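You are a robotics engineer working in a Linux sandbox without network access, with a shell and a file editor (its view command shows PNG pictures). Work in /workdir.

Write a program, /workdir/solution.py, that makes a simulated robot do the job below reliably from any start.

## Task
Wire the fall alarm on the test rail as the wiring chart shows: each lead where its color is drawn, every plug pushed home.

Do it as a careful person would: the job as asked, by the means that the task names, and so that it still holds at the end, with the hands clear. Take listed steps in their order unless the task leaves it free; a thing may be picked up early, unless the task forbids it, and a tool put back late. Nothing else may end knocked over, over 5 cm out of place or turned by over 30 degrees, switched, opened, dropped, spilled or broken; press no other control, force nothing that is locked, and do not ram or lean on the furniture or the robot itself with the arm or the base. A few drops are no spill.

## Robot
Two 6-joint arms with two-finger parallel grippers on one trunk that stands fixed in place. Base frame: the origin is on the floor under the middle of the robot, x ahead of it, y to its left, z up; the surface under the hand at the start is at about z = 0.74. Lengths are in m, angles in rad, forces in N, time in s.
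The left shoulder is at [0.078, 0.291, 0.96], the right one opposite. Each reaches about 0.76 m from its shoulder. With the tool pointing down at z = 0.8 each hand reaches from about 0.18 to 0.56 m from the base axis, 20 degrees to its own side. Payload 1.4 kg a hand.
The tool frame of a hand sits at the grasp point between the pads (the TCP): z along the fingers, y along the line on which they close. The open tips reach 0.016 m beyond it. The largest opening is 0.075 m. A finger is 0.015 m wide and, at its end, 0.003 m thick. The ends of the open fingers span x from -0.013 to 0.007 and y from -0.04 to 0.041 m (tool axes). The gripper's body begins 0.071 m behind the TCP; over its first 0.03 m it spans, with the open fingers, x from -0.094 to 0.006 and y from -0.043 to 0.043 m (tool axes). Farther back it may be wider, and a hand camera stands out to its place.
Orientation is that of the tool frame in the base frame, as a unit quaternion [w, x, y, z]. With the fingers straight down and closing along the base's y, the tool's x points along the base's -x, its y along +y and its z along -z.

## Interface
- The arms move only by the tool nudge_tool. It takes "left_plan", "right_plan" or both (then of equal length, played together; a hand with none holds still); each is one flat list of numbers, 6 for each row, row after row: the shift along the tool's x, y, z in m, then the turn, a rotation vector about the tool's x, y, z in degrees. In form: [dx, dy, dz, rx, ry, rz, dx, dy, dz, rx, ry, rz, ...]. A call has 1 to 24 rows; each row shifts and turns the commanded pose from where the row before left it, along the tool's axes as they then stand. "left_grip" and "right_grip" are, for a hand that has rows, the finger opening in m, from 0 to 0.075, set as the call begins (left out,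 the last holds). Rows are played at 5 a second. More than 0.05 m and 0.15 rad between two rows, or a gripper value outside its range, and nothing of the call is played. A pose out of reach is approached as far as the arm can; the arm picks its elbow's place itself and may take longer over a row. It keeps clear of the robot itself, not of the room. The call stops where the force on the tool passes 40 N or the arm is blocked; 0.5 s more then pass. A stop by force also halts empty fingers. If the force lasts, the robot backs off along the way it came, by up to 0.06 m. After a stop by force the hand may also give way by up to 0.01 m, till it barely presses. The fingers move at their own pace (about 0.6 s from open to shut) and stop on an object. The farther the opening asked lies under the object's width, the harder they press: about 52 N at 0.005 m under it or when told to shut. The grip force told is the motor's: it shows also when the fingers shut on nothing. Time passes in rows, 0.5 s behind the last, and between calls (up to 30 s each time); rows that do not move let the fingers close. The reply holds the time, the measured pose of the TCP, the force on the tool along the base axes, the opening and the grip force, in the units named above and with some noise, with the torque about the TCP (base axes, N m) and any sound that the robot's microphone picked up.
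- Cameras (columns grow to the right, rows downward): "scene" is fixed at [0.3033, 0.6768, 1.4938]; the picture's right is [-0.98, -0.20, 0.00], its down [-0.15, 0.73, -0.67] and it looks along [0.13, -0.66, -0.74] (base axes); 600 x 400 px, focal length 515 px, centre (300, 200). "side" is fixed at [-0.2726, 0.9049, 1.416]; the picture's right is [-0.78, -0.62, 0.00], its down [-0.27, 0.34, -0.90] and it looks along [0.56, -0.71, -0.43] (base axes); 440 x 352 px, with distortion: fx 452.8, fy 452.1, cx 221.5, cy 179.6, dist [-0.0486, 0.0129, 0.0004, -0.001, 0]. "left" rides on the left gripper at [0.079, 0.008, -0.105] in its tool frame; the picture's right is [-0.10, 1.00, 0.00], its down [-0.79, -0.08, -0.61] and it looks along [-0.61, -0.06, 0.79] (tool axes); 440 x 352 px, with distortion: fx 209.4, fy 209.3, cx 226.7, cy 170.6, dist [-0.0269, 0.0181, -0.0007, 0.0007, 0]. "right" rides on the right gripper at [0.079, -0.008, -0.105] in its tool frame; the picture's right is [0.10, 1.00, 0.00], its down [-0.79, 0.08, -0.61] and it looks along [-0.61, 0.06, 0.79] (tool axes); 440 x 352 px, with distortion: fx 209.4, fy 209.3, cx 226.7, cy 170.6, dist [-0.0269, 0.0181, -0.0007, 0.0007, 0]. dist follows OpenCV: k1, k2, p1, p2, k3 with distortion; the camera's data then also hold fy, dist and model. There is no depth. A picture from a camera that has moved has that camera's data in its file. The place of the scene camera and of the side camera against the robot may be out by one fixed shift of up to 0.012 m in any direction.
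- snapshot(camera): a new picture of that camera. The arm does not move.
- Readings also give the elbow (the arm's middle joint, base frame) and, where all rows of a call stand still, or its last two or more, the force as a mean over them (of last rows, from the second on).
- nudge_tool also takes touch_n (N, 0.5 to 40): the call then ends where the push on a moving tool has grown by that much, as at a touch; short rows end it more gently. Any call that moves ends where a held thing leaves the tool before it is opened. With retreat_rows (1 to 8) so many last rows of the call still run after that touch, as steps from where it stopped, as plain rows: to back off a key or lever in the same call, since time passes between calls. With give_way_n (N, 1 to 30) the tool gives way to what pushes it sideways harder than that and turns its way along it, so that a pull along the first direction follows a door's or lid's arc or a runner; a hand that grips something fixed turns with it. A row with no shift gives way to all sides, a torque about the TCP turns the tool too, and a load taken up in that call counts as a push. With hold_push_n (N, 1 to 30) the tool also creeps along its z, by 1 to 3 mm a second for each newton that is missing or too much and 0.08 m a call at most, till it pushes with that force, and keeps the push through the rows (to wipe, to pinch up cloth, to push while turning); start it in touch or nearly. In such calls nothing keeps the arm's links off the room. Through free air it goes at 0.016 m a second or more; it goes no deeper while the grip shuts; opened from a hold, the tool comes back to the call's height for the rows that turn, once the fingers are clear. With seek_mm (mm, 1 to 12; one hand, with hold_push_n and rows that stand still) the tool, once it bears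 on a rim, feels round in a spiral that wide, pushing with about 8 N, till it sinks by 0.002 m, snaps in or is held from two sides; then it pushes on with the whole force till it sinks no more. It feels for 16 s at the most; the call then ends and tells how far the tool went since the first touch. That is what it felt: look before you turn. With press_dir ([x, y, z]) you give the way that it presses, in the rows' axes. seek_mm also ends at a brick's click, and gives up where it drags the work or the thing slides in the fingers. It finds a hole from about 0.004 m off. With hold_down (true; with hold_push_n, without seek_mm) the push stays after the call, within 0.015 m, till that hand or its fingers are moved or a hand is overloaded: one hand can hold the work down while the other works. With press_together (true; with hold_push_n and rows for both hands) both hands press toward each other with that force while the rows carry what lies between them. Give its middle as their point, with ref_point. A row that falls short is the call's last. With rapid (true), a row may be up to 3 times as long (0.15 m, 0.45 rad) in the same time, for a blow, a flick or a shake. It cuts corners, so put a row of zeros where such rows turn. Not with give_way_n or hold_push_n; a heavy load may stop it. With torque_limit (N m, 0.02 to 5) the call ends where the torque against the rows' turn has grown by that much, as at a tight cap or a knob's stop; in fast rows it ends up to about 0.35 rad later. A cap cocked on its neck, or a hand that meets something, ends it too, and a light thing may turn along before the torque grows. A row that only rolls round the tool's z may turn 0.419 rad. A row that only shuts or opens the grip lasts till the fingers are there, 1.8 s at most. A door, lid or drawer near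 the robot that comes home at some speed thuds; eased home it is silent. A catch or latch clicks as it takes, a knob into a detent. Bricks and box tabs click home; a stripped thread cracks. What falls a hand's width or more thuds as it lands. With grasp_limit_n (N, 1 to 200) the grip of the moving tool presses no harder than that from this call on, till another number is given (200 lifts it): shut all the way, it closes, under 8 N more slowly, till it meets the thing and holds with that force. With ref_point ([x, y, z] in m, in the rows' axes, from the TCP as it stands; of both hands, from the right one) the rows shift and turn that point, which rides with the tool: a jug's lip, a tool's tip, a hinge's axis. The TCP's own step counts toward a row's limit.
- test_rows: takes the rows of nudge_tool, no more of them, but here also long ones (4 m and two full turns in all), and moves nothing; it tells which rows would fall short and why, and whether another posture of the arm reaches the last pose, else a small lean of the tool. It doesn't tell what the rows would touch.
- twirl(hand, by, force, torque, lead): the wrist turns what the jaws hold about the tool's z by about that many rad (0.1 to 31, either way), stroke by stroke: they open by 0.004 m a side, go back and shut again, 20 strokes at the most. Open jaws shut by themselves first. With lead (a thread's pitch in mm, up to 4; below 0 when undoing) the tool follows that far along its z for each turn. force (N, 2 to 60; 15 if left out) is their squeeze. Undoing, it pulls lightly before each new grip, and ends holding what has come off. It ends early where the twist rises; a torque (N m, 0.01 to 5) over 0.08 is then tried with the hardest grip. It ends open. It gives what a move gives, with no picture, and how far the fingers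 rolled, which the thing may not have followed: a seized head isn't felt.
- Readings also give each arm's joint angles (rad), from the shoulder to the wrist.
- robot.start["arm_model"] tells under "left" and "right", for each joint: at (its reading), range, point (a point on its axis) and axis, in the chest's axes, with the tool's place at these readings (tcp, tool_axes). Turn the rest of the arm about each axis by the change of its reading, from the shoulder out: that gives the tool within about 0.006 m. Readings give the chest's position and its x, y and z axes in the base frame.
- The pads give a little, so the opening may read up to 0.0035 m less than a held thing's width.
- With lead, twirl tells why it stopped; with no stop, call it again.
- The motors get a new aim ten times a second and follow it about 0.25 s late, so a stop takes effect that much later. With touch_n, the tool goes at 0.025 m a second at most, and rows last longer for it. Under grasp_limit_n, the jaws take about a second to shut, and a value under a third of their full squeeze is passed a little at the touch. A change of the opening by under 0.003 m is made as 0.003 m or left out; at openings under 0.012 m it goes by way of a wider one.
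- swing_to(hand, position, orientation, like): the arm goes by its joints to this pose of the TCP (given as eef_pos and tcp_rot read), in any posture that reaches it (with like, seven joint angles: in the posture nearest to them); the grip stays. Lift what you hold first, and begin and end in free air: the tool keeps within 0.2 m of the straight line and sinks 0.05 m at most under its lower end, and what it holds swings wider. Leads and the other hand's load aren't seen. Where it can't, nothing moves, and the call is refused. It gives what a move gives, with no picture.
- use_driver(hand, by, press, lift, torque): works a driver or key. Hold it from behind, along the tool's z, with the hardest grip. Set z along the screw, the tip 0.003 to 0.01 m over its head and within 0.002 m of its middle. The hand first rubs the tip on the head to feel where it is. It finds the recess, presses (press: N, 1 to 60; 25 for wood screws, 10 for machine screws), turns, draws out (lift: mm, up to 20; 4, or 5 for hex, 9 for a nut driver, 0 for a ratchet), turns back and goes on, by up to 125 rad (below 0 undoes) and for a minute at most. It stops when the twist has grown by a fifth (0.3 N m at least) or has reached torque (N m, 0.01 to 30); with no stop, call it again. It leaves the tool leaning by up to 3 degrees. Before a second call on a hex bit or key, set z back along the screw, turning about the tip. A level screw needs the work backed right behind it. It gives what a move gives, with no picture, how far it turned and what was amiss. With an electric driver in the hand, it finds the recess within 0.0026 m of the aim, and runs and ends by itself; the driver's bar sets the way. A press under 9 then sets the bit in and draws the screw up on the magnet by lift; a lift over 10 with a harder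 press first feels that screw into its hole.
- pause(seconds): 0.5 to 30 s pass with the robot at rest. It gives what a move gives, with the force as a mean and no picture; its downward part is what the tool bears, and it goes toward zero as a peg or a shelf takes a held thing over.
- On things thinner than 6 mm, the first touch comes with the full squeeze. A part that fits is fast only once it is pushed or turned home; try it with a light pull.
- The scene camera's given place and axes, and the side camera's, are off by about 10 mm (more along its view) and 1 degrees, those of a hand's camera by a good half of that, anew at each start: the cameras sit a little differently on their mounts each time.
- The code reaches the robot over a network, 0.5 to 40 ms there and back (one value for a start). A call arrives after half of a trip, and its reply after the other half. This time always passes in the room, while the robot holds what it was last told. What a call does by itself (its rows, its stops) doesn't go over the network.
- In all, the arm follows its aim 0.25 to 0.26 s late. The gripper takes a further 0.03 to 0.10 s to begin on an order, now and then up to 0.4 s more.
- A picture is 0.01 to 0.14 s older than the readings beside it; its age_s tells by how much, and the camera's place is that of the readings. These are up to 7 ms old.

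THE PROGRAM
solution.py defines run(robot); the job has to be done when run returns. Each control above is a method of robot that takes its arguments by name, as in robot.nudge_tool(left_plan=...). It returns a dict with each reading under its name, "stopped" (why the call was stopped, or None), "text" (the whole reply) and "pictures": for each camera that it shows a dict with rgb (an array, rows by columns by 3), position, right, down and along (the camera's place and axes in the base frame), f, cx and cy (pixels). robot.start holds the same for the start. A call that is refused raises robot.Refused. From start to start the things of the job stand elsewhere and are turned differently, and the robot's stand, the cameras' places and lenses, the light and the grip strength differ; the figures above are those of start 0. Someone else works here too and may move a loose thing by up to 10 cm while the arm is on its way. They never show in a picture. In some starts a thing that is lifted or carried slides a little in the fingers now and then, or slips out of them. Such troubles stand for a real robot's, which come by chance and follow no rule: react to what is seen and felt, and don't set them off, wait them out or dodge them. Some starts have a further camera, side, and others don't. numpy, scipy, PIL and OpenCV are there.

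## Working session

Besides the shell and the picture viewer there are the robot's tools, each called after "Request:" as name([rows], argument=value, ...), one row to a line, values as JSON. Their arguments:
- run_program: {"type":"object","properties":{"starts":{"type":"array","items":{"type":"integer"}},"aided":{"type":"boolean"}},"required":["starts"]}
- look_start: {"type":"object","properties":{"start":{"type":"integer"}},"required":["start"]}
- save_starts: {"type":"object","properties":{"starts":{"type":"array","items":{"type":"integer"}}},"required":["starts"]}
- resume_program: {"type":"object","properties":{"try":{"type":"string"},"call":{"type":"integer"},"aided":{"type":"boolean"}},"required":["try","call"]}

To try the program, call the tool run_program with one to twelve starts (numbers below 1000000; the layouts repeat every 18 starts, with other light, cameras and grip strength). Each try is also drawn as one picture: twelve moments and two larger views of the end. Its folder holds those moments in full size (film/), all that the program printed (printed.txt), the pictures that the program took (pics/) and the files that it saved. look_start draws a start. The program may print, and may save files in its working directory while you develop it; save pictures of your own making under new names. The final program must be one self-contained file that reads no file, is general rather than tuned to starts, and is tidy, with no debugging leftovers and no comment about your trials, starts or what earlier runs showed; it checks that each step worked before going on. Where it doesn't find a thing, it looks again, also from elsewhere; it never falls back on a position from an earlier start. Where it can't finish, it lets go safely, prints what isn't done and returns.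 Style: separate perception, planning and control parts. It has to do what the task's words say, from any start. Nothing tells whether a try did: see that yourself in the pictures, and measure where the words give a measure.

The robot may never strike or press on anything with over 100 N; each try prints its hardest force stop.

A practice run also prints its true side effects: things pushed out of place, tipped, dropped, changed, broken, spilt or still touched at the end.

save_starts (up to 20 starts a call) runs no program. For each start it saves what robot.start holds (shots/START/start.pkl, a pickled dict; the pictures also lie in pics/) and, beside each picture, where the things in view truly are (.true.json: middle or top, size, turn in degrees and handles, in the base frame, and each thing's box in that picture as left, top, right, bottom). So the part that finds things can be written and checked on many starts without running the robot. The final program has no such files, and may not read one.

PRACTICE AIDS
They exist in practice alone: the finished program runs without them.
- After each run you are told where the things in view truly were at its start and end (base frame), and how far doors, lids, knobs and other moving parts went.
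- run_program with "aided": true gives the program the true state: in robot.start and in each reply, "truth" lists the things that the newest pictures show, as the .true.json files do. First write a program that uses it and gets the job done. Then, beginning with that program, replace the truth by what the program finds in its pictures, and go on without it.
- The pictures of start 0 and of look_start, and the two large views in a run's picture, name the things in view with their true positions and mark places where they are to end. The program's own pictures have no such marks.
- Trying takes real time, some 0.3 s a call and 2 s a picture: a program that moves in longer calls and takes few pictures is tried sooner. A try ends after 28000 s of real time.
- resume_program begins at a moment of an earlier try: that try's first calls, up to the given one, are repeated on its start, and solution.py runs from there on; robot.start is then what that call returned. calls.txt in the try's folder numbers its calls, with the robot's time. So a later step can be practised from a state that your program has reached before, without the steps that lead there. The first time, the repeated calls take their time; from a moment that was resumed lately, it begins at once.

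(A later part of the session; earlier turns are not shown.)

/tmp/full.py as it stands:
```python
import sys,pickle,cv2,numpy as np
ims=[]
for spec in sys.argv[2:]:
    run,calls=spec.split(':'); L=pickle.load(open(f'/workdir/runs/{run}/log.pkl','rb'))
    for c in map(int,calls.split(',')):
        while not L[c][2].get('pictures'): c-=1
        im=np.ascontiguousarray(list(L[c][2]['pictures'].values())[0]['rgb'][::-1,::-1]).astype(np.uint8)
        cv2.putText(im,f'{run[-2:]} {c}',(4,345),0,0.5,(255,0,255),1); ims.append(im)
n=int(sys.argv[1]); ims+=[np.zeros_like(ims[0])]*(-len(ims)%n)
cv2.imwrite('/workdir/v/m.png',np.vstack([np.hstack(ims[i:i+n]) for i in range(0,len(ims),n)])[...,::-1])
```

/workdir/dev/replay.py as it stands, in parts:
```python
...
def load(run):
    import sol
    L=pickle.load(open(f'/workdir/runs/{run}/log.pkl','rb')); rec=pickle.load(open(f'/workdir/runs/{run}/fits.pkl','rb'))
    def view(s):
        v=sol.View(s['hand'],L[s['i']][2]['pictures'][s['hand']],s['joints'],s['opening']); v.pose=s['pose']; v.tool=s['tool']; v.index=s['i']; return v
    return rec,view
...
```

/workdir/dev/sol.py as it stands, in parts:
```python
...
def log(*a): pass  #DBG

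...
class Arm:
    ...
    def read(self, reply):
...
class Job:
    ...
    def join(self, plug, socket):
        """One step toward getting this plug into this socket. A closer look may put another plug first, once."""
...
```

View /workdir/v/m.png

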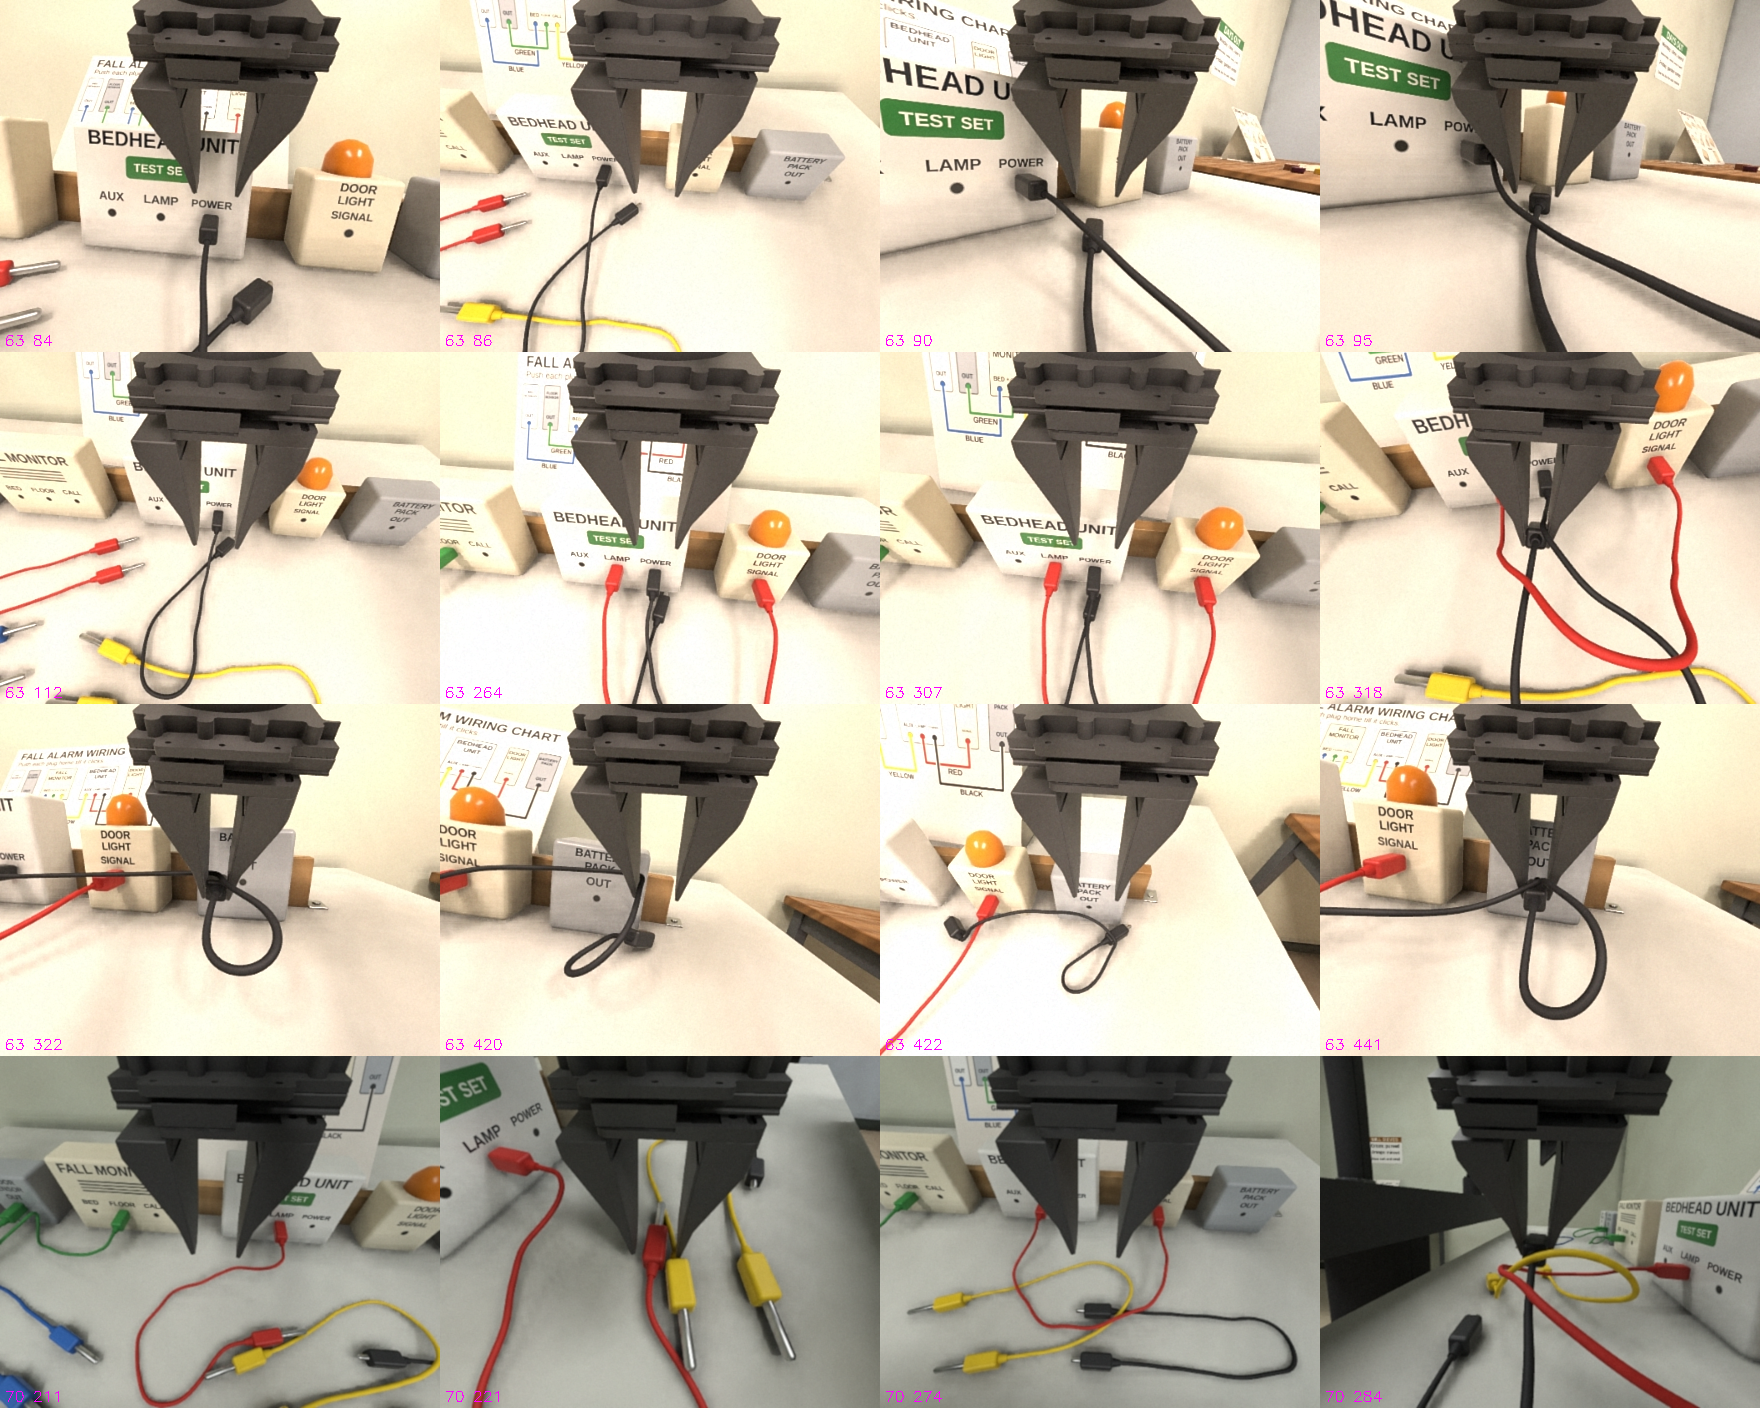

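```bash
cd /workdir; python3 -c "import mujoco" 2>&1 | tail -1; cat > dev/mine.py <<'EOF'
"""dev only: per lead, which end went first to which socket, and how much trouble the mate then gave"""
import re,sys,glob,pickle,json,numpy as np
SY=[365,270,156,110,64,-64,-110,-156,-280,-405]; W='blue green blue green yellow yellow red black red black'.split()
rows=[]
for d in sorted(glob.glob('/workdir/runs/0*')):
    if int(d.split('/')[-1][:3]) not in (17,19,21,22,23,24,25,26,27,28,29,30): continue
    start=int(d.split('start')[1]); lay=start%18
    try: txt=open(d+'/log.txt').read().split('\n')
    except: continue
    f=glob.glob(f'/workdir/shots/{lay}/pics/*scene*.true.json')
    T=json.load(open(f[0])); T=T if isinstance(T,list) else T.get('things',T)
    ev=[];cur=None
    for l in txt:
        m=re.match(r'(\d+) JOIN (\w+) (\d) \[(.*?)\] (-?\d+) t=(\d+)',l)
        if m: cur=dict(call=int(m[1]),c=m[2],s=int(m[3]),p=np.array(m[4].split(),float),h=int(m[5]),t=int(m[6]),fail=None,ok=None,re=0); ev.append(cur)
        m=re.match(r'\d+ +over (?:\d )?\[(.*?)\] (-?\d+)',l)
        if m and cur: cur['p']=np.array(m[1].split(),float); cur['h']=int(m[2]); cur['seen']=1
        if 'FAILURE' in l and cur and not cur['fail'] and cur['ok'] is None: cur['fail']=l.split('FAILURE')[1]
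        if 'REGRIP' in l and cur: cur['re']+=1
        m=re.match(r'\d+ +left (\d) ',l)
        if m and cur and cur['ok'] is None: cur['ok']=int(m[1])
    for c in ['blue','green','yellow','red','black']:
        E=[e for e in ev if e['c']==c]; oks=[i for i,e in enumerate(E) if e['ok'] is not None]
        if not oks: continue
        first=E[oks[0]]; pre=[e for e in E[:oks[0]] if e['fail'] and 'no longer' not in e['fail']]
        post=E[oks[0]+1:(oks[1]+1 if len(oks)>1 else None)]
        mate=next((e for e in post if e.get('seen')),None)
        bad=[e for e in post if e['fail'] and 'no longer' not in e['fail']]
        e0=next(e for e in E if e.get('seen') and (e['fail'] or e['ok'] is not None))
        P=[np.array(t.get('middle',t.get('top')))[:2] for t in T if t['name']==c+' plug']
        railx=485 if min(abs(e0['p'][0]+485-p[0]*1e3) for p in P)<6 and 0 else None
        rows.append((c,lay,d.split('/')[-1],e0,first,len(pre),mate,len(bad),sum(e['re'] for e in post),P))
pickle.dump(rows,open('/tmp/mine.pkl','wb'))
EOF
python3 - <<'EOF'
import json,glob
f=glob.glob('/workdir/shots/0/pics/*true.json'); print(f); print(open(f[0]).read()[:900])
EOF
ls shots
```

```text
['/workdir/shots/0/pics/000_side.true.json', '/workdir/shots/0/pics/000_scene.true.json', '/workdir/shots/0/pics/000_right.true.json', '/workdir/shots/0/pics/000_left.true.json']
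{"time_s": 0.0, "things": [{"name": "blue lead", "centre": [0.247, 0.218, 0.743], "corners": [[0.184, 0.276, 0.741], [0.288, 0.126, 0.747], [0.327, 0.157, 0.747], [0.207, 0.294, 0.742]], "top_z": 0.748, "box": [215, 262, 239, 294]}, {"name": "blue plug", "centre": [0.348, 0.132, 0.747], "size": [0.015, 0.015, 0.07], "yaw": -141.0, "tilt": 90, "foot_top_z": [0.74, 0.755], "box": [215, 247, 221, 263]}, {"name": "blue plug", "centre": [0.309, 0.1, 0.747], "size": [0.015, 0.015, 0.07], "yaw": -141.0, "tilt": 90, "foot_top_z": [0.74, 0.755], "box": [234, 247, 240, 262]}, {"name": "green lead", "centre": [0.463, 0.295, 0.743], "corners": [[0.437, 0.375, 0.742], [0.445, 0.196, 0.747], [0.495, 0.199, 0.747], [0.473, 0.376, 0.742]], "top_z": 0.748, "box": [112, 246, 174, 289]}, {"name": "green plug", "centre": [0.497, 0.166, 0.747], "size": [0.015, 0.015, 0.07], "yaw": -176.0, "tilt": 90, "foot_t
0
1
10
11
12
13
14
15
16
17
2
3
4
5
6
7
8
9
```

```bash
cd /workdir; python3 - <<'EOF'
import re
s=open('dev/mine.py').read()
s=s.replace("T=json.load(open(f[0])); T=T if isinstance(T,list) else T.get('things',T)","T=json.load(open(f[0]))['things']")
i=s.index("        P=[np.array"); 
s=s[:i]+'''        P=np.array([t['centre'][:2] for t in T if t['name']==c+' plug'])*1e3
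        rx={'0':535}.get('x',None)
        ry=re.search(r'survey right .*\\] \\[ *(-?[\\d.]+) +(-?[\\d.]+)',' \\n'.join(txt))
        rail=np.array([float(ry[1]),float(ry[2])])
        if len(P)<2: side='?'
        else:
            Q=P-rail; k=np.linalg.norm(Q-e0['p'][:2],axis=1).argmin(); o=Q[1-k]-Q[k]; h=np.radians(e0['h'])
            side='L' if -np.sin(h)*o[0]+np.cos(h)*o[1]<0 else 'R'; side+='rail' if o[0]<0 else 'rob '
        sk='L' if first['ok']==W.index(c) else 'R'
        rows.append((c,side,sk,lay,d.split('/')[-1],e0['p'][:2].round(),e0['h'],len(pre),first['re'],mate and (mate['p'][:2]-[0,SY[first['ok']]]).round(),mate and mate['h'],len(bad),sum(e['re'] for e in post)))
for r in sorted(rows,key=lambda r:r[:4]): print('%-6s %s>%s lay%-2d %s at %s %4d pre%d re%d | mate %s %s bad %d re %d'%(r[:4]+(r[4][1:3]+r[4][-2:],)+r[5:]))
'''
open('dev/mine.py','w').write(s)
EOF
grep survey runs/023_start63/log.txt; python3 dev/mine.py
```

```text
11 survey left [22, 25, 13, 3, 19] [536.1 -21.  779.4   2.4]
24 survey right [23, 22, 9, 3, 12] [535.3 -24.5 779.4   0.8]
black  Lrob >L lay10 1928 at [ -92. -261.]   24 pre0 re0 | mate [-34.  69.] 34 bad 8 re 0
black  Lrob >L lay13 1931 at [ -85. -247.]   87 pre0 re0 | mate [-113. -129.] 132 bad 15 re 0
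black  Lrob >R lay6  1724 at [ -77. -262.]   77 pre0 re0 | mate [-127.  126.] 48 bad 0 re 0
black  Lrob >R lay7  1725 at [ -87. -250.]   86 pre0 re0 | mate [-127.   95.] 45 bad 0 re 0
black  Lrob >R lay10 2128 at [ -73. -266.]  106 pre0 re0 | mate [-36. 115.] 89 bad 0 re 0
black  Lrob >R lay12 1930 at [ -84. -329.]  110 pre33 re0 | mate [-67. 102.] 95 bad 0 re 0
black  Lrob >R lay16 2134 at [-202. -207.]   93 pre0 re0 | mate [-150.  197.] 84 bad 0 re 0
black  Lrob >R lay16 2252 at [-208. -206.]   91 pre0 re0 | mate [-148.  201.] 95 bad 0 re 0
black  Rrail>L lay5  1723 at [ -46. -251.]   98 pre0 re0 | mate [-59. -68.] -58 bad 0 re 0
black  Rrail>L lay9  1727 at [ -48. -242.]   84 pre0 re0 | mate [-59. -49.] -50 bad 0 re 0
black  Rrail>L lay9  2363 at [ -48. -242.]   84 pre0 re0 | mate [-52. -35.] -42 bad 7 re 4
black  Rrail>L lay11 1929 at [-144. -213.]   95 pre0 re0 | mate [-197.  -58.] 93 bad 0 re 0
black  Rrail>L lay15 1933 at [-144. -166.]   98 pre0 re0 | mate None None bad 0 re 0
black  Rrail>L lay15 2133 at [-144. -166.]  100 pre0 re0 | mate [-152.   75.] 53 bad 0 re 0
black  Rrail>L lay15 2251 at [-144. -166.]   99 pre0 re0 | mate [-197.  -20.] 88 bad 0 re 0
black  Rrail>L lay16 1934 at [  1. 277.]   70 pre2 re0 | mate [-204.  -49.] 88 bad 0 re 0
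black  Rrail>L lay16 2370 at [-151. -204.]   95 pre3 re0 | mate [-92.  79.] 27 bad 0 re 0
black  Rrail>L lay17 1935 at [ -93. -248.]   71 pre0 re0 | mate [-126.  -95.] 6 bad 0 re 0
black  Rrail>R lay4  1722 at [ -38. -234.]   54 pre0 re0 | mate [-81. 208.] 49 bad 0 re 0
black  Rrail>R lay8  1726 at [ -36. -243.]   65 pre0 re0 | mate [-84. 175.] 38 bad 0 re 0
black  Rrail>R lay14 1932 at [ -29. -205.]   82 pre0 re0 | mate [-92. 130.] 44 bad 0 re 0
black  Rrail>R lay15 2369 at [-146. -166.]   94 pre0 re0 | mate [-196.  227.] 85 bad 0 re 0
blue   Lrail>L lay4  1722 at [-80.  28.]  -86 pre0 re0 | mate [-147. -331.] -118 bad 0 re 0
blue   Lrail>L lay15 2369 at [-172.  115.] -126 pre0 re1 | mate [-200. -189.] -124 bad 0 re 1
blue   Lrail>R lay5  1723 at [-117.   51.]  -95 pre0 re0 | mate [-154.  -78.] -83 bad 0 re 0
blue   Lrail>R lay6  1724 at [-141.   92.] -120 pre0 re0 | mate [-184.  -41.] -123 bad 0 re 0
blue   Lrail>R lay7  1725 at [-150.  144.]  -69 pre0 re0 | mate [-141.  -89.] -49 bad 0 re 0
blue   Lrail>R lay8  1726 at [-143.  106.] -117 pre0 re0 | mate [-186.  -40.] -111 bad 0 re 0
blue   Lrail>R lay9  1727 at [-189.   74.]  -65 pre0 re0 | mate [-234. -104.] -82 bad 0 re 0
blue   Lrail>R lay10 1928 at [-157.   33.]  -96 pre0 re0 | mate [-200.  -84.] -86 bad 0 re 0
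blue   Lrail>R lay11 1929 at [-112.   21.] -102 pre1 re0 | mate [-148. -109.] -54 bad 0 re 0
blue   Lrail>R lay12 1930 at [-186.   76.]  -76 pre0 re0 | mate [-234.  -93.] -81 bad 0 re 0
blue   Lrail>R lay13 1931 at [-139.  120.] -124 pre1 re0 | mate [-128.  -52.] -121 bad 0 re 0
blue   Lrail>R lay14 1932 at [-159.  126.]  -97 pre0 re0 | mate [-210.  -30.] -68 bad 0 re 0
blue   Lrail>R lay16 1934 at [-144.   93.] -106 pre0 re0 | mate [-213.  -18.] -93 bad 0 re 0
blue   Lrail>R lay17 1935 at [-143.  114.] -121 pre0 re0 | mate [-187.  -16.] -113 bad 0 re 0
blue   Rrob >L lay16 2134 at [-218.  129.] -108 pre0 re0 | mate [-151. -194.] -111 bad 0 re 0
blue   Rrob >R lay9  2363 at [-236.   52.]  -63 pre0 re0 | mate [-193. -117.] -101 bad 0 re 0
blue   Rrob >R lay10 2128 at [-206.   39.]  -97 pre0 re0 | mate [-156. -124.] -96 bad 0 re 0
blue   Rrob >R lay15 2133 at [-207.  139.] -120 pre0 re0 | mate [-172.  -64.] -122 bad 0 re 0
blue   Rrob >R lay15 2251 at [-214.  159.] -140 pre0 re1 | mate [-175.  -40.] -124 bad 0 re 0
blue   Rrob >R lay16 2252 at [-210.  140.] -112 pre0 re1 | mate [-156.  -55.] -122 bad 0 re 0
blue   Rrob >R lay16 2370 at [-211.  142.] -113 pre0 re0 | mate [-136.  -72.] -101 bad 0 re 0
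green  Lrail>L lay4  1722 at [-44. 208.]  -69 pre0 re0 | mate [-91. -79.] -69 bad 0 re 0
green  Lrail>L lay8  1726 at [-35. 155.]  -94 pre0 re0 | mate [-100. -108.] -90 bad 0 re 0
green  Lrail>L lay9  1727 at [-38. 187.]  -79 pre0 re0 | mate [-95. -60.] -73 bad 0 re 0
green  Lrail>L lay9  2363 at [-38. 186.]  -79 pre0 re0 | mate [-98. -60.] -36 bad 0 re 0
green  Lrail>L lay10 1928 at [-33. 194.]  -90 pre0 re0 | mate [-90. -51.] -73 bad 0 re 0
green  Lrail>L lay10 2128 at [-33. 194.]  -90 pre0 re0 | mate [-86. -64.] -72 bad 0 re 0
green  Lrail>L lay15 1933 at [-36. 158.]  -83 pre0 re0 | mate [-89. -94.] -84 bad 1 re 0
green  Lrail>L lay16 2134 at [-24. 178.] -101 pre1 re0 | mate [-161.  -42.] -71 bad 3 re 0
green  Lrail>L lay16 2252 at [-24. 178.] -100 pre0 re1 | mate [-75. -37.] -84 bad 0 re 0
green  Lrail>L lay16 2370 at [-24. 178.] -100 pre0 re1 | mate [-116. -173.] -96 bad 0 re 0
green  Lrail>R lay5  1723 at [-44. 220.]  -95 pre0 re0 | mate [-64.  72.] 54 bad 0 re 0
green  Lrail>R lay6  1724 at [-37. 223.]  -77 pre0 re0 | mate [-45.  79.] 33 bad 0 re 0
green  Lrail>R lay7  1725 at [-47. 217.]  -96 pre0 re0 | mate [-62.  94.] 14 bad 0 re 0
green  Lrail>R lay14 1932 at [-31. 222.]  -90 pre1 re0 | mate [-31. 112.] -91 bad 1 re 0
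green  Lrail>R lay15 2133 at [-36. 158.]  -83 pre0 re0 | mate [-85.  29.] -64 bad 0 re 0
green  Lrail>R lay15 2251 at [-34. 162.]  -79 pre0 re0 | mate [-90.  28.] -66 bad 0 re 0
green  Lrail>R lay15 2369 at [-36. 158.]  -82 pre0 re0 | mate [-86.  54.] -92 bad 0 re 0
green  Lrob >L lay13 1931 at [-57. 229.]  -63 pre0 re0 | mate [-152.  -51.] -57 bad 0 re 0
green  Rrob >L lay11 1929 at [-75. 250.]  -88 pre1 re0 | mate [-78. -26.] -56 bad 0 re 0
green  Rrob >L lay12 1930 at [-87. 228.]  -71 pre0 re0 | mate [-69. -92.] -40 bad 0 re 0
green  Rrob >L lay16 1934 at [-52. 186.]  -54 pre0 re0 | mate [ -99. -161.] -64 bad 0 re 0
green  Rrob >R lay17 1935 at [-77. 183.]  -90 pre0 re0 | mate [-175.  174.] -145 bad 1 re 0
red    Lrail>L lay5  1723 at [-26.  18.]  -87 pre0 re0 | mate [-47. 130.] -35 bad 0 re 0
red    Lrail>L lay7  1725 at [ -38. -113.]  -79 pre0 re0 | mate [-87. -21.] -63 bad 0 re 0
red    Lrail>L lay9  1727 at [-57.   2.]  -62 pre0 re0 | mate [-77.  25.] -21 bad 22 re 0
red    Lrail>L lay10 2128 at [ -37. -128.] -121 pre1 re0 | mate [-166.  -78.] -93 bad 5 re 0
red    Lrail>L lay12 1930 at [ -44. -120.]  -91 pre0 re0 | mate [ -35. -160.] -41 bad 0 re 0
red    Lrail>L lay13 1931 at [-29. -55.]  -83 pre0 re0 | mate [-77.  29.] 0 bad 0 re 0
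red    Lrail>L lay15 2133 at [-58. -38.] -123 pre5 re0 | mate [-206.   63.] -168 bad 5 re 0
red    Lrail>L lay15 2251 at [-59. -38.] -122 pre2 re0 | mate [-239.   37.] 170 bad 0 re 1
red    Lrail>L lay15 2369 at [-59. -38.] -123 pre0 re3 | mate [-81. 108.] 110 bad 20 re 6
red    Lrail>L lay16 2134 at [-56. -17.] -110 pre3 re0 | mate [-89.  92.] 23 bad 0 re 0
red    Lrail>L lay16 2252 at [-56. -16.] -110 pre1 re1 | mate [-118.   62.] -27 bad 0 re 0
red    Lrail>L lay16 2370 at [-56. -16.] -110 pre1 re0 | mate [-144.   22.] -78 bad 2 re 0
red    Lrail>R lay9  2363 at [-58.   2.]  -62 pre1 re0 | mate [-71. 241.] 46 bad 1 re 0
red    Lrob >L lay11 1929 at [-128.  208.]  103 pre0 re0 | mate [-161.  342.] 51 bad 1 re 0
red    Lrob >L lay16 1934 at [-64. 198.]   66 pre1 re0 | mate [-95. 279.] 93 bad 2 re 0
red    Lrob >R lay10 1928 at [-67.  17.]   67 pre2 re0 | mate [-99. 122.] 58 bad 0 re 0
red    Rrob >L lay4  1722 at [-105.  114.]  -54 pre0 re0 | mate [-208.    6.] -106 bad 6 re 0
red    Rrob >L lay6  1724 at [ -88. -204.]  -76 pre0 re0 | mate [-138.    7.] -55 bad 0 re 0
red    Rrob >L lay8  1726 at [ -84. -116.]  -52 pre0 re0 | mate [-217.   94.] -79 bad 1 re 0
red    Rrob >L lay15 1933 at [-111.    8.] -103 pre0 re0 | mate None None bad 0 re 0
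red    Rrob >L lay17 1935 at [-54.  -5.]  -32 pre0 re0 | mate [-41.  61.] -35 bad 0 re 0
red    Rrob >R lay14 1932 at [-73. -84.]  -57 pre0 re0 | mate [-57.  58.] 23 bad 0 re 0
yellow Lrob >L lay15 2369 at [-218.  -89.]  100 pre0 re0 | mate [-113.  -47.] 54 bad 2 re 3
yellow Lrob >R lay7  1725 at [-175. -134.]  120 pre0 re0 | mate [-238.   -8.] 97 bad 0 re 0
yellow Lrob >R lay9  2363 at [-231.  -72.]   82 pre0 re0 | mate [-152.   54.] 105 bad 0 re 0
yellow Lrob >R lay10 2128 at [-242.  -77.]   83 pre0 re0 | mate [-73.  53.] 64 bad 0 re 0
yellow Lrob >R lay13 1931 at [-180. -112.]  115 pre0 re0 | mate [-232.   64.] 93 bad 0 re 0
yellow Lrob >R lay15 2133 at [-218.  -90.]  100 pre0 re0 | mate [-141.   33.] 89 bad 3 re 0
yellow Lrob >R lay16 2134 at [-213.  -92.]  109 pre0 re0 | mate [-163.   -4.] 132 bad 2 re 0
yellow Lrob >R lay16 2252 at [-210.  -93.]  116 pre0 re0 | mate [-78. -27.] 110 bad 12 re 1
yellow Rrail>L lay10 1928 at [-189.  -80.]   94 pre0 re0 | mate None None bad 0 re 0
yellow Rrail>L lay15 2251 at [-199.  -45.]  101 pre0 re0 | mate [ -19. -155.] 70 bad 0 re 0
yellow Rrail>L lay16 2370 at [-226.    9.]  123 pre0 re0 | mate [-119.  -53.] 110 bad 1 re 0
yellow Rrail>R lay4  1722 at [-126. -131.]  100 pre0 re0 | mate [-216.   73.] 82 bad 0 re 0
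yellow Rrail>R lay5  1723 at [-172.  -81.]   75 pre0 re0 | mate [-222.    0.] 87 bad 0 re 0
yellow Rrail>R lay6  1724 at [-142. -135.]   58 pre0 re0 | mate [-231.  -36.] 118 bad 1 re 0
yellow Rrail>R lay8  1726 at [-140.  -56.]   96 pre0 re0 | mate [-196.    5.] 83 bad 0 re 0
yellow Rrail>R lay9  1727 at [-178. -222.]   24 pre0 re0 | mate [-236.   -1.] 84 bad 0 re 0
yellow Rrail>R lay11 1929 at [-133.  -93.]  101 pre0 re0 | mate [-189.  -26.] 128 bad 0 re 0
yellow Rrail>R lay12 1930 at [ -94. -156.]    6 pre0 re0 | mate [-112.   58.] 34 bad 0 re 0
yellow Rrail>R lay14 1932 at [-146. -168.]   67 pre0 re0 | mate [ -84. -112.] -22 bad 2 re 0
yellow Rrail>R lay16 1934 at [-167.  -70.]  111 pre0 re0 | mate [-212.  -31.] 110 bad 2 re 0
yellow Rrail>R lay17 1935 at [-142.  -42.]  116 pre0 re0 | mate [-178.   40.] 82 bad 0 re 0
```

```bash
cd /workdir; python3 - <<'EOF'
import re,glob,numpy as np
for d in sorted(glob.glob('runs/0[12]*')):
    try: L=open(d+'/log.txt').read().split('\n')
    except: continue
    F=[]
    for l in L:
        m=re.match(r'(\d+) +at (-0\.\d+) \[(.*?)\] \[(.*?)\]',l)
        if m and float(m[2])<-0.0075: F.append((np.hypot(*np.array(m[4].split(),float)[:2]),int(m[1])))
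    if F:
        f=np.array(F); print(d[5:],len(F),'med %.1f p90 %.1f'%(np.median(f[:,0]),np.percentile(f[:,0],90)),[(int(c),round(x,1)) for x,c in F if x>4.0][:8])
EOF
sed -n 1,135p src/p2_perception.py; cat dev/replay.py
```

```text
010_start0 20 med 1.4 p90 1.4 []
010_start1 20 med 1.4 p90 1.4 []
010_start2 22 med 1.4 p90 1.4 []
014_start2 20 med 1.8 p90 2.2 []
016_start3 10 med 2.2 p90 2.3 []
017_start22 20 med 2.1 p90 2.5 []
017_start23 20 med 2.0 p90 2.7 []
017_start24 20 med 1.9 p90 2.2 []
017_start25 20 med 1.9 p90 2.1 []
017_start26 20 med 2.2 p90 2.6 [(336, np.float64(4.1))]
017_start27 22 med 2.2 p90 2.5 []
019_start28 33 med 1.8 p90 2.8 []
019_start29 39 med 2.3 p90 9.7 [(470, np.float64(11.3)), (471, np.float64(11.3)), (473, np.float64(11.2)), (485, np.float64(9.9)), (486, np.float64(9.7)), (488, np.float64(9.2))]
019_start30 45 med 1.6 p90 2.3 []
019_start31 30 med 2.1 p90 3.4 [(114, np.float64(4.2)), (605, np.float64(4.0))]
019_start32 30 med 1.9 p90 2.2 []
019_start33 9 med 2.4 p90 3.3 []
019_start34 72 med 2.1 p90 4.2 [(397, np.float64(10.6)), (398, np.float64(10.7)), (400, np.float64(10.7)), (481, np.float64(4.5)), (509, np.float64(4.3)), (511, np.float64(4.3)), (524, np.float64(4.0)), (526, np.float64(4.2))]
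019_start35 33 med 1.9 p90 2.2 []
021_start28 30 med 1.9 p90 2.7 []
021_start33 39 med 2.2 p90 3.6 [(326, np.float64(4.2)), (327, np.float64(4.6)), (329, np.float64(4.4))]
021_start34 30 med 1.8 p90 2.2 []
022_start51 30 med 2.1 p90 2.9 []
022_start52 33 med 1.8 p90 2.3 []
023_start63 77 med 2.1 p90 13.0 [(323, np.float64(15.7)), (324, np.float64(14.8)), (326, np.float64(17.0)), (339, np.float64(9.1)), (340, np.float64(9.0)), (342, np.float64(10.3)), (355, np.float64(12.8)), (356, np.float64(13.3))]
023_start69 48 med 1.9 p90 3.2 [(55, np.float64(4.2))]
023_start70 45 med 1.5 p90 2.1 []


# ======================================================================================
# Perception
# ======================================================================================

class View:
    """One picture of a hand camera. Its pose is the best estimate of where that camera truly was."""

    def __init__(self, hand, picture, joints, opening):
        self.hand, self.joints, self.opening = hand, joints, opening
        self.rgb = np.asarray(picture["rgb"], np.float32)
        self.grey = np.ascontiguousarray(self.rgb[..., 1])
        self.read_pose = pose(squared_up([picture[k] for k in ("right", "down", "along")]), picture["position"])
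        self.focal = np.array([picture["f"], picture.get("fy", picture["f"])], float)
        self.centre = np.array([picture["cx"], picture["cy"]], float) - 0.5
        self.bend = np.array(picture.get("dist", np.zeros(5)), float)
        self.size = np.array(self.grey.shape[::-1])
        self.pose = self.read_pose
        self.tool = None
        self.hidden = None      # mask of what the hand and the seated plugs hide
        self.marks = {}
        self.covers = {}

    def project(self, points, camera=None):
        """Pixels of points; those beside or behind the camera land far outside the picture."""
        camera = self.pose if camera is None else camera
        local = (np.asarray(points) - camera[:3, 3]) @ camera[:3, :3]
        x, y = np.moveaxis(local[..., :2] / np.maximum(local[..., 2:], 1e-3), -1, 0)
        square = np.minimum(x * x + y * y, 2.5)
        k1, k2, p1, p2, k3 = self.bend
        gain = 1 + square * (k1 + square * (k2 + square * k3))
        skew = 2 * np.clip(x * y, -2, 2)
        bent = np.stack([x * gain + p1 * skew + p2 * (square + 2 * np.minimum(x * x, 2.5)),
                         y * gain + p2 * skew + p1 * (square + 2 * np.minimum(y * y, 2.5))], -1)
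        return bent * self.focal + self.centre

    def inside(self, pixels, border=1):
        return ((pixels >= border) & (pixels <= self.size - 1 - border)).all(-1)

    def sample(self, image, points, camera=None):
        """The image's values at a 2-d grid of points, and which of these are in the picture."""
        pixels = self.project(points, camera).astype(np.float32)
        return cv2.remap(image, pixels[..., 0], pixels[..., 1], cv2.INTER_LINEAR), self.inside(pixels)

    def shadow(self, parts, frame, grow=0):
        """Mask of the pixels that convex solids, given in a frame, cover."""
        mask = np.zeros(self.grey.shape, np.uint8)
        for part in parts:
            outline = cv2.convexHull(np.round(self.project(place(frame, part)) * 8).astype(np.int32))
            cv2.fillConvexPoly(mask, outline, 1, shift=3)
        return (cv2.dilate(mask, disc(grow)) if grow else mask) > 0

    def gripper_mask(self, grow=2):
        return (self.shadow(finger_parts(self.opening), self.tool, grow)
                | self.shadow(palm_parts(self.opening), self.tool, 5))

    def coverage(self, parts, frame, pixels, blur, camera=None):
        """How much of each pixel convex solids cover, with soft edges."""
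        outside = np.min([outline_distance(self.project(place(frame, part), camera), pixels)
                          for part in parts], axis=0)
        return 0.5 - 0.5 * np.tanh(outside / blur)

    def balanced(self):
        """The picture with the table's grey as 1 in all three colours."""
        if "balanced" not in self.covers:
            pixels = self.rgb[::3, ::3].reshape(-1, 3)
            light = pixels.mean(1)
            plain = pixels[(np.ptp(pixels, axis=1) < 0.3 * light) & (light > 0.6 * np.percentile(light, 90))]
            top = self.rgb[:self.size[1] // 2:3, ::3].reshape(-1, 3)
            tint = np.median(top / np.maximum(top.mean(1, keepdims=True), 1), axis=0)
            self.covers["balanced"] = self.rgb / (tint * np.median(plain.mean(1))).astype(np.float32)
        return self.covers["balanced"]

    def whiteness(self):
        """The least of the three colours: low on all plugs and leads, high on the table and the units."""
        if "whiteness" not in self.covers:
            self.covers["whiteness"] = self.balanced().min(2)
        return self.covers["whiteness"]

    def cover(self, colour):
        """How much of each pixel a lead of this colour covers (0 to 1)."""
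        if colour not in self.covers:
            self.covers[colour] = dark_cover(self.balanced()) if colour == "black" \
                else colour_cover(self.balanced(), HUES[colour])
        return self.covers[colour]

    def veiled(self, colour):
        """Mask of where a plug of this colour might be hidden, by other leads too."""
        if ("others", colour) not in self.covers:
            others = np.max([self.cover(other) for other in PIN_LENGTH if other != colour], axis=0)
            self.covers["others", colour] = (others > 0.5) & (self.cover(colour) < 0.5)
        return self.hidden | self.covers["others", colour]


def disc(radius):
    return cv2.getStructuringElement(cv2.MORPH_ELLIPSE, (2 * radius + 1,) * 2)


def outline_distance(points, pixels):
    """Signed distance of pixels from the convex outline of points; below zero inside."""
    outline = points[cv2.convexHull(points.astype(np.float32), returnPoints=False)[:, 0]]
    edges = np.roll(outline, -1, 0) - outline
    normals = edges[:, ::-1] * [1, -1] / np.maximum(np.hypot(*edges.T), 1e-9)[:, None]
    return (pixels @ normals.T - (outline * normals).sum(1)).max(1)


def colour_cover(image, hue):
    hue = np.array(hue, np.float32) - np.mean(hue, dtype=np.float32)
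    hue /= np.linalg.norm(hue)
    light = image.mean(2)
    chroma = image - light[..., None]
    strength = chroma @ hue
    match = strength / np.maximum(np.linalg.norm(chroma, axis=2), 1e-3)
    core = (match > 0.93) & (strength > 0.09) & (strength > 0.36 * light)
    full = cv2.dilate(strength * core, disc(2))
    cover = np.clip(strength / np.maximum(full, 1e-3), 0, 1) * (full > 0) * (match > 0.6)
    solid = cv2.morphologyEx((core | (cover > 0.5)).astype(np.uint8), cv2.MORPH_CLOSE, disc(1))
    return np.maximum(cover, cv2.erode(solid, disc(1))).astype(np.float32)


def dark_cover(image):
    light = image.max(2)
    core = (light < 0.45) & (np.ptp(image, axis=2) < 0.09)
    darkest = cv2.erode(np.where(core, light, 9).astype(np.float32), disc(2))
    ground = np.maximum(cv2.dilate(light, disc(3)), 0.6)
    cover = np.clip((ground - light) / np.maximum(ground - darkest, 0.1), 0, 1) * (darkest < 9)
    cover *= np.ptp(image, axis=2) < 0.14
    solid = cv2.morphologyEx((core | (cover > 0.5)).astype(np.uint8), cv2.MORPH_CLOSE, disc(1))
    return np.maximum(cover, cv2.erode(solid, disc(1))).astype(np.float32)


def pixels_of(mask):
    return np.argwhere(mask)[:, ::-1].astype(float)

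"""replay a logged run through its own solution.py; gives the fits made (kept in runs/X/fits.pkl)"""
import sys,pickle,types,numpy as np
sys.path.insert(0,'/workdir/dev')
def replay(run):
    L=pickle.load(open(f'/workdir/runs/{run}/log.pkl','rb'))
    src=open(f'/workdir/runs/{run}/solution.py').read().split('# ---- dev only')[0]
    m=types.ModuleType('old'); sys.modules['old']=m; exec(src,m.__dict__)
    class R:
        start=L[0][2]; Refused=RuntimeError; i=0
        def __getattr__(s,name):
            def f(**kw):
                R.i+=1; assert L[R.i][0]==name,(R.i,name); return L[R.i][2]
            return f
    rec=[]
    def snap(v): return dict(hand=v.hand,i=v.index,joints=v.joints,opening=v.opening,pose=v.pose.copy(),tool=v.tool.copy(),marks=len(v.marks))
    pic=m.Arm.picture
    def picture(s): v=pic(s); v.index=R.i; return v
    m.Arm.picture=picture
    def hook(cls,name,f):
        old=getattr(cls,name)
        def g(s,*a,**k): return f(old,s,*a,**k)
        setattr(cls,name,g)
    ctx={}
    def join(old,s,plug,socket,*a): ctx.update(join=R.i,socket=socket,colour=plug.colour,target=plug.pose.copy()); return old(s,plug,socket,*a)
    hook(m.Job,'join',join)
    def look(old,s,*a,**k):
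        v=old(s,*a,**k); held=s.held
        rec.append(dict(kind='look',view=snap(v),held=None if held is None else held.pose.copy(),rail=s.calibration.rail(),seated=dict(s.bench.seated),lying=[(p.colour,p.pose.copy()) for p in s.bench.lying],**ctx)); return v
    hook(m.Worker,'look',look)
    if hasattr(m,'fit_edges'):
        fe=m.fit_edges
        def fit_edges(views,plug,*a,**k):
            p=fe(views,plug,*a,**k); rec[-1].setdefault('fits',[]).append((plug.pose.copy(),p.pose.copy(),p.misfit,[snap(v) for v in (views if isinstance(views,list) else [views])])); return p
        m.fit_edges=fit_edges
    if hasattr(m,'fit_resting'):
        fr=m.fit_resting
        def fit_resting(views,plug):
            p=fr(views,plug); rec[-1]['rest']=(plug.pose.copy(),p.pose.copy(),p.misfit,[snap(v) for v in views]); return p
        m.fit_resting=fit_resting
    if hasattr(m,'measure_seated'):
        ms=m.measure_seated
        def measure_seated(view,colour,home,*a):
            g=ms(view,colour,home,*a); rec[-1].setdefault('seat',[]).append((colour,home.copy(),g)); return g
        m.measure_seated=measure_seated
    try: m.run(R())
    except (IndexError,AssertionError) as e: print('replay ended',R.i,repr(e))
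    pickle.dump(rec,open(f'/workdir/runs/{run}/fits.pkl','wb'))
def load(run):
    import sol
    L=pickle.load(open(f'/workdir/runs/{run}/log.pkl','rb')); rec=pickle.load(open(f'/workdir/runs/{run}/fits.pkl','rb'))
    def view(s):
        v=sol.View(s['hand'],L[s['i']][2]['pictures'][s['hand']],s['joints'],s['opening']); v.pose=s['pose']; v.tool=s['tool']; v.index=s['i']; return v
    return rec,view
def crop(v,frames,centre=None,size=(110,100),z=3,text='',colour=None):
    import sol,cv2
    c=v.project(frames[0][:3,3]) if centre is None else centre
    o=np.round(c-np.array(size)/2).astype(int); M=np.array([[z,0,-o[0]*z+(z-1)/2],[0,z,-o[1]*z+(z-1)/2]],float)
    im=cv2.warpAffine(np.clip(v.rgb,0,255).astype(np.uint8),M,(size[0]*z,size[1]*z),flags=cv2.INTER_CUBIC)
    for F,col in zip(frames,((255,0,255),(0,255,255),(255,255,255))):
        for part in sol.plug_parts()[:1]+([sol.pin_part(colour)] if colour else []):
            px=v.project(sol.place(F,part))@M[:,:2].T+M[:,2]
            cv2.polylines(im,[cv2.convexHull(np.round(px*8).astype(np.int32))],True,col,1,cv2.LINE_AA,3)
    im=np.ascontiguousarray(im[::-1,::-1]); cv2.putText(im,text,(2,12),0,0.45,(255,255,255),1); return im
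def sheet(ims,cols=4,out='/workdir/v/m.png'):
    import cv2
    ims=ims+[np.zeros_like(ims[0])]*(-len(ims)%cols)
    cv2.imwrite(out,np.vstack([np.hstack(ims[i:i+cols]) for i in range(0,len(ims),cols)])[...,::-1])
if __name__=='__main__':
    for r in sys.argv[1:]: replay(r)
```

```bash
cd /workdir; (python3 dev/replay.py 023_start69 023_start70 023_start63 > /tmp/replay.out 2>&1 &) ; sed -n '/^4[5-9][0-9] /p' runs/019_start29/log.txt | grep -E "JOIN|push|left|FAIL|heard" | cut -c1-110; sed -n '/^\(3[89]\|40\|41\)[0-9] /p' runs/019_start34/log.txt | grep -E "JOIN|push|left|FAIL|heard"| cut -c1-110; python3 /tmp/full.py 4 019_start29:457,460,466,472 019_start34:383,387,393,399
```

```text
451    look left 0 [ 0.  0.  0. -0.  0.  0.]
451 JOIN red 8 [-158.4  177.2  -31.8] 34 t=810
478    push 8 3 [ -0.3  -1.3 -10.2   0.2   2.1   1.1] room 31.3
493    push 8 3 [13.9 -5.1  0.4 -1.9 -0.6 -0.4] room 27.5
494    push 20 6 [18.2 -5.4 -1.7 -1.8  1.   0. ] room 21.0
495    push 20 10 [24.8 -5.3 -1.9 -1.5  0.3  0. ] room 16.0
496    push 20 15 [27.2 -5.6 -2.1 -1.3  0.2 -0. ] room 13.7
497    push 20 10 [27.6 -5.7 -2.  -1.3  0.4  0.1] room 13.0
498    push 4 0 [26.9 -5.6 -0.3 -0.8 -1.2 -0.5] room 16.4
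499    push 12 0 [26.4 -5.5 -0.1 -0.6 -1.1 -0.7] room 16.7
404    push 8 3 [17.5 -0.1  0.8 -0.4 -1.7  1.3] room 14.0
405    push 20 6 [18.5 -0.2 -2.2 -0.8  1.1  1.3] room 8.7
406    push 20 10 [23.8  0.1 -1.9 -1.   0.   1.6] room 5.0
407    push 20 15 [29.4  0.3 -1.9 -1.  -0.6  1.7] room 0.3
408    push 20 10 [30.4  0.4 -2.1 -1.  -0.1  1.7] room -0.8
409    push 27 12 [31.6  3.6 -0.9 -0.9 -0.7  1.9] room 0.2
410   left 8 NOT SNAPPED
```

View /workdir/v/m.png

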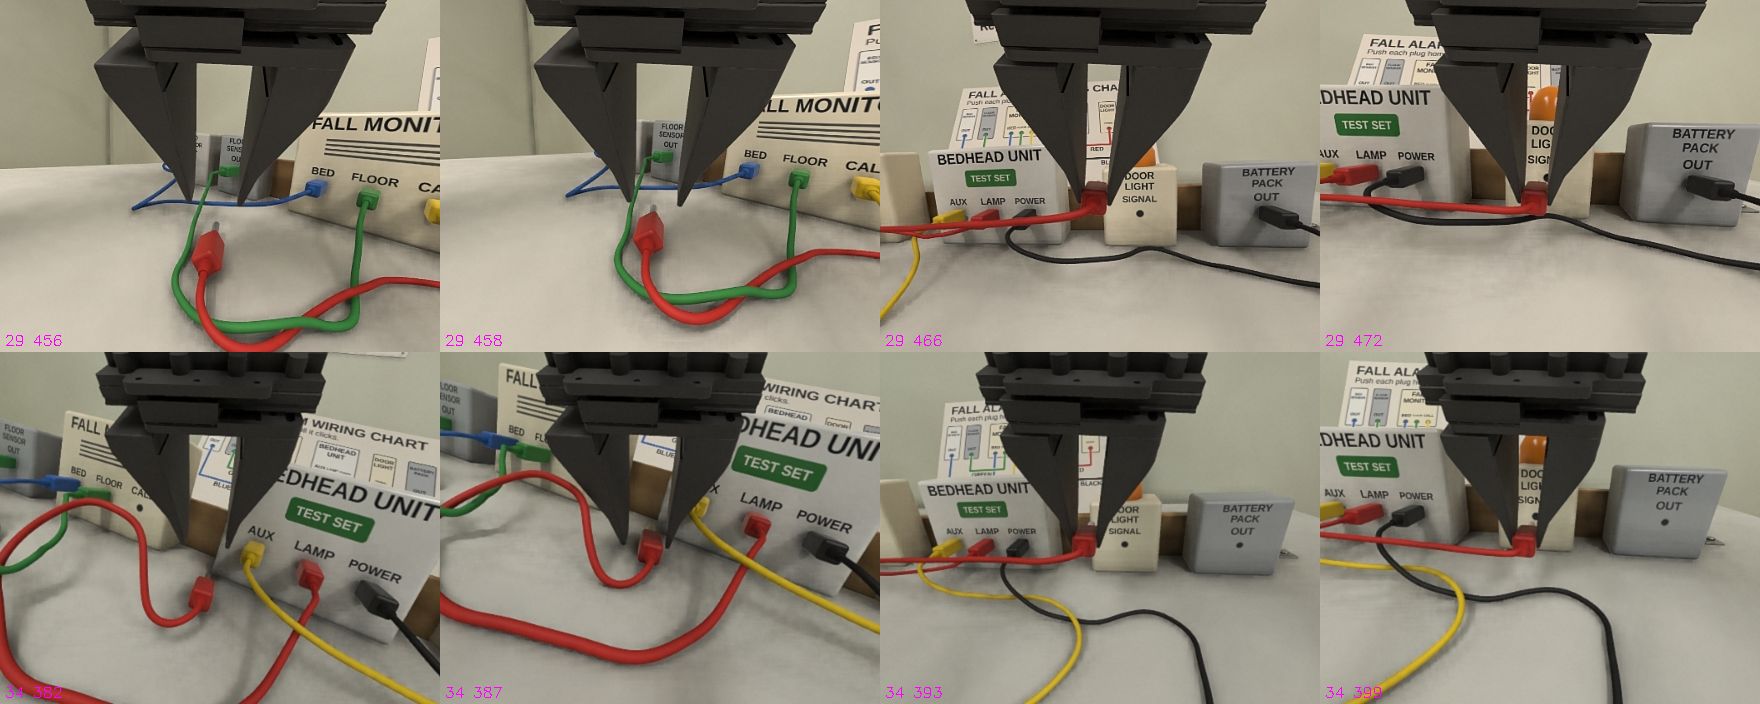

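```bash
cd /workdir; sleep 420; cat /tmp/replay.out; ls -la runs/*/fits.pkl | awk '{print $9}' | tr '\n' ' '; pgrep -f replay.py
```

```text
failures [('s have missed the plug', 'yellow'), ('ot lie as it seemed to', 'red'), ('s have missed the plug', 'red'), ('no longer where it was', 'red'), (' taken in another grip', 'red'), ('e right arm is blocked', 'red'), ('y right in the fingers', 'yellow'), ('s have missed the plug', 'red'), (' drawn out by its lead', 'red'), ('no longer where it was', 'red'), ('no longer where it was', 'red'), ('no longer where it was', 'red'), (' drawn out by its lead', 'red'), ('no longer where it was', 'red'), (' right arm was stopped', 'red'), (' drawn out by its lead', 'red'), ('no longer where it was', 'red'), ('no longer where it was', 'red'), ('no longer where it was', 'red'), ('no longer where it was', 'red'), ('aken by the other hand', 'red'), ('no longer where it was', 'red'), ('ot lie as it seemed to', 'red'), (' right arm was stopped', 'red'), (' drawn out by its lead', 'red'), ('ot lie as it seemed to', 'red'), (' right arm was stopped', 'red'), ('no longer where it was', 'red'), (' drawn out by its lead', 'red'), ('s have missed the plug', 'red'), ('s have missed the plug', 'red'), ('no longer where it was', 'red'), (' right arm was stopped', 'red'), ('s have missed the plug', 'red')] {7: 1} t=2054
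failures [('aken by the other hand', 'red'), ('no longer where it was', 'red'), ('he fingers are held up', 'red'), (' drawn out by its lead', 'red'), (' taken in another grip', 'black'), ('no longer where it was', 'yellow'), ('no longer where it was', 'yellow'), ('s have missed the plug', 'yellow'), ('no longer where it was', 'blue'), ('he fingers are held up', 'black'), (' drawn out by its lead', 'black')] {} t=1080
failures [('no longer where it was', 'black'), ('he fingers are held up', 'black'), (' drawn out by its lead', 'black'), ('he fingers are held up', 'red'), (' drawn out by its lead', 'red'), ('ot lie as it seemed to', 'black'), ('ot lie as it seemed to', 'black'), (' drawn out by its lead', 'black'), ('es not find its socket', 'black'), ('no longer where it was', 'black'), ('y right in the fingers', 'black'), ('no longer where it was', 'yellow')] {} t=1423
runs/009_start0/fits.pkl runs/010_start0/fits.pkl runs/010_start1/fits.pkl runs/010_start2/fits.pkl runs/014_start2/fits.pkl runs/017_start22/fits.pkl runs/017_start23/fits.pkl runs/017_start24/fits.pkl runs/017_start25/fits.pkl runs/017_start26/fits.pkl runs/017_start27/fits.pkl runs/019_start28/fits.pkl runs/019_start29/fits.pkl runs/019_start30/fits.pkl runs/019_start31/fits.pkl runs/019_start32/fits.pkl runs/019_start34/fits.pkl runs/019_start35/fits.pkl runs/021_start28/fits.pkl runs/021_start34/fits.pkl runs/022_start51/fits.pkl runs/022_start52/fits.pkl runs/023_start63/fits.pkl runs/023_start69/fits.pkl runs/023_start70/fits.pkl 
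```

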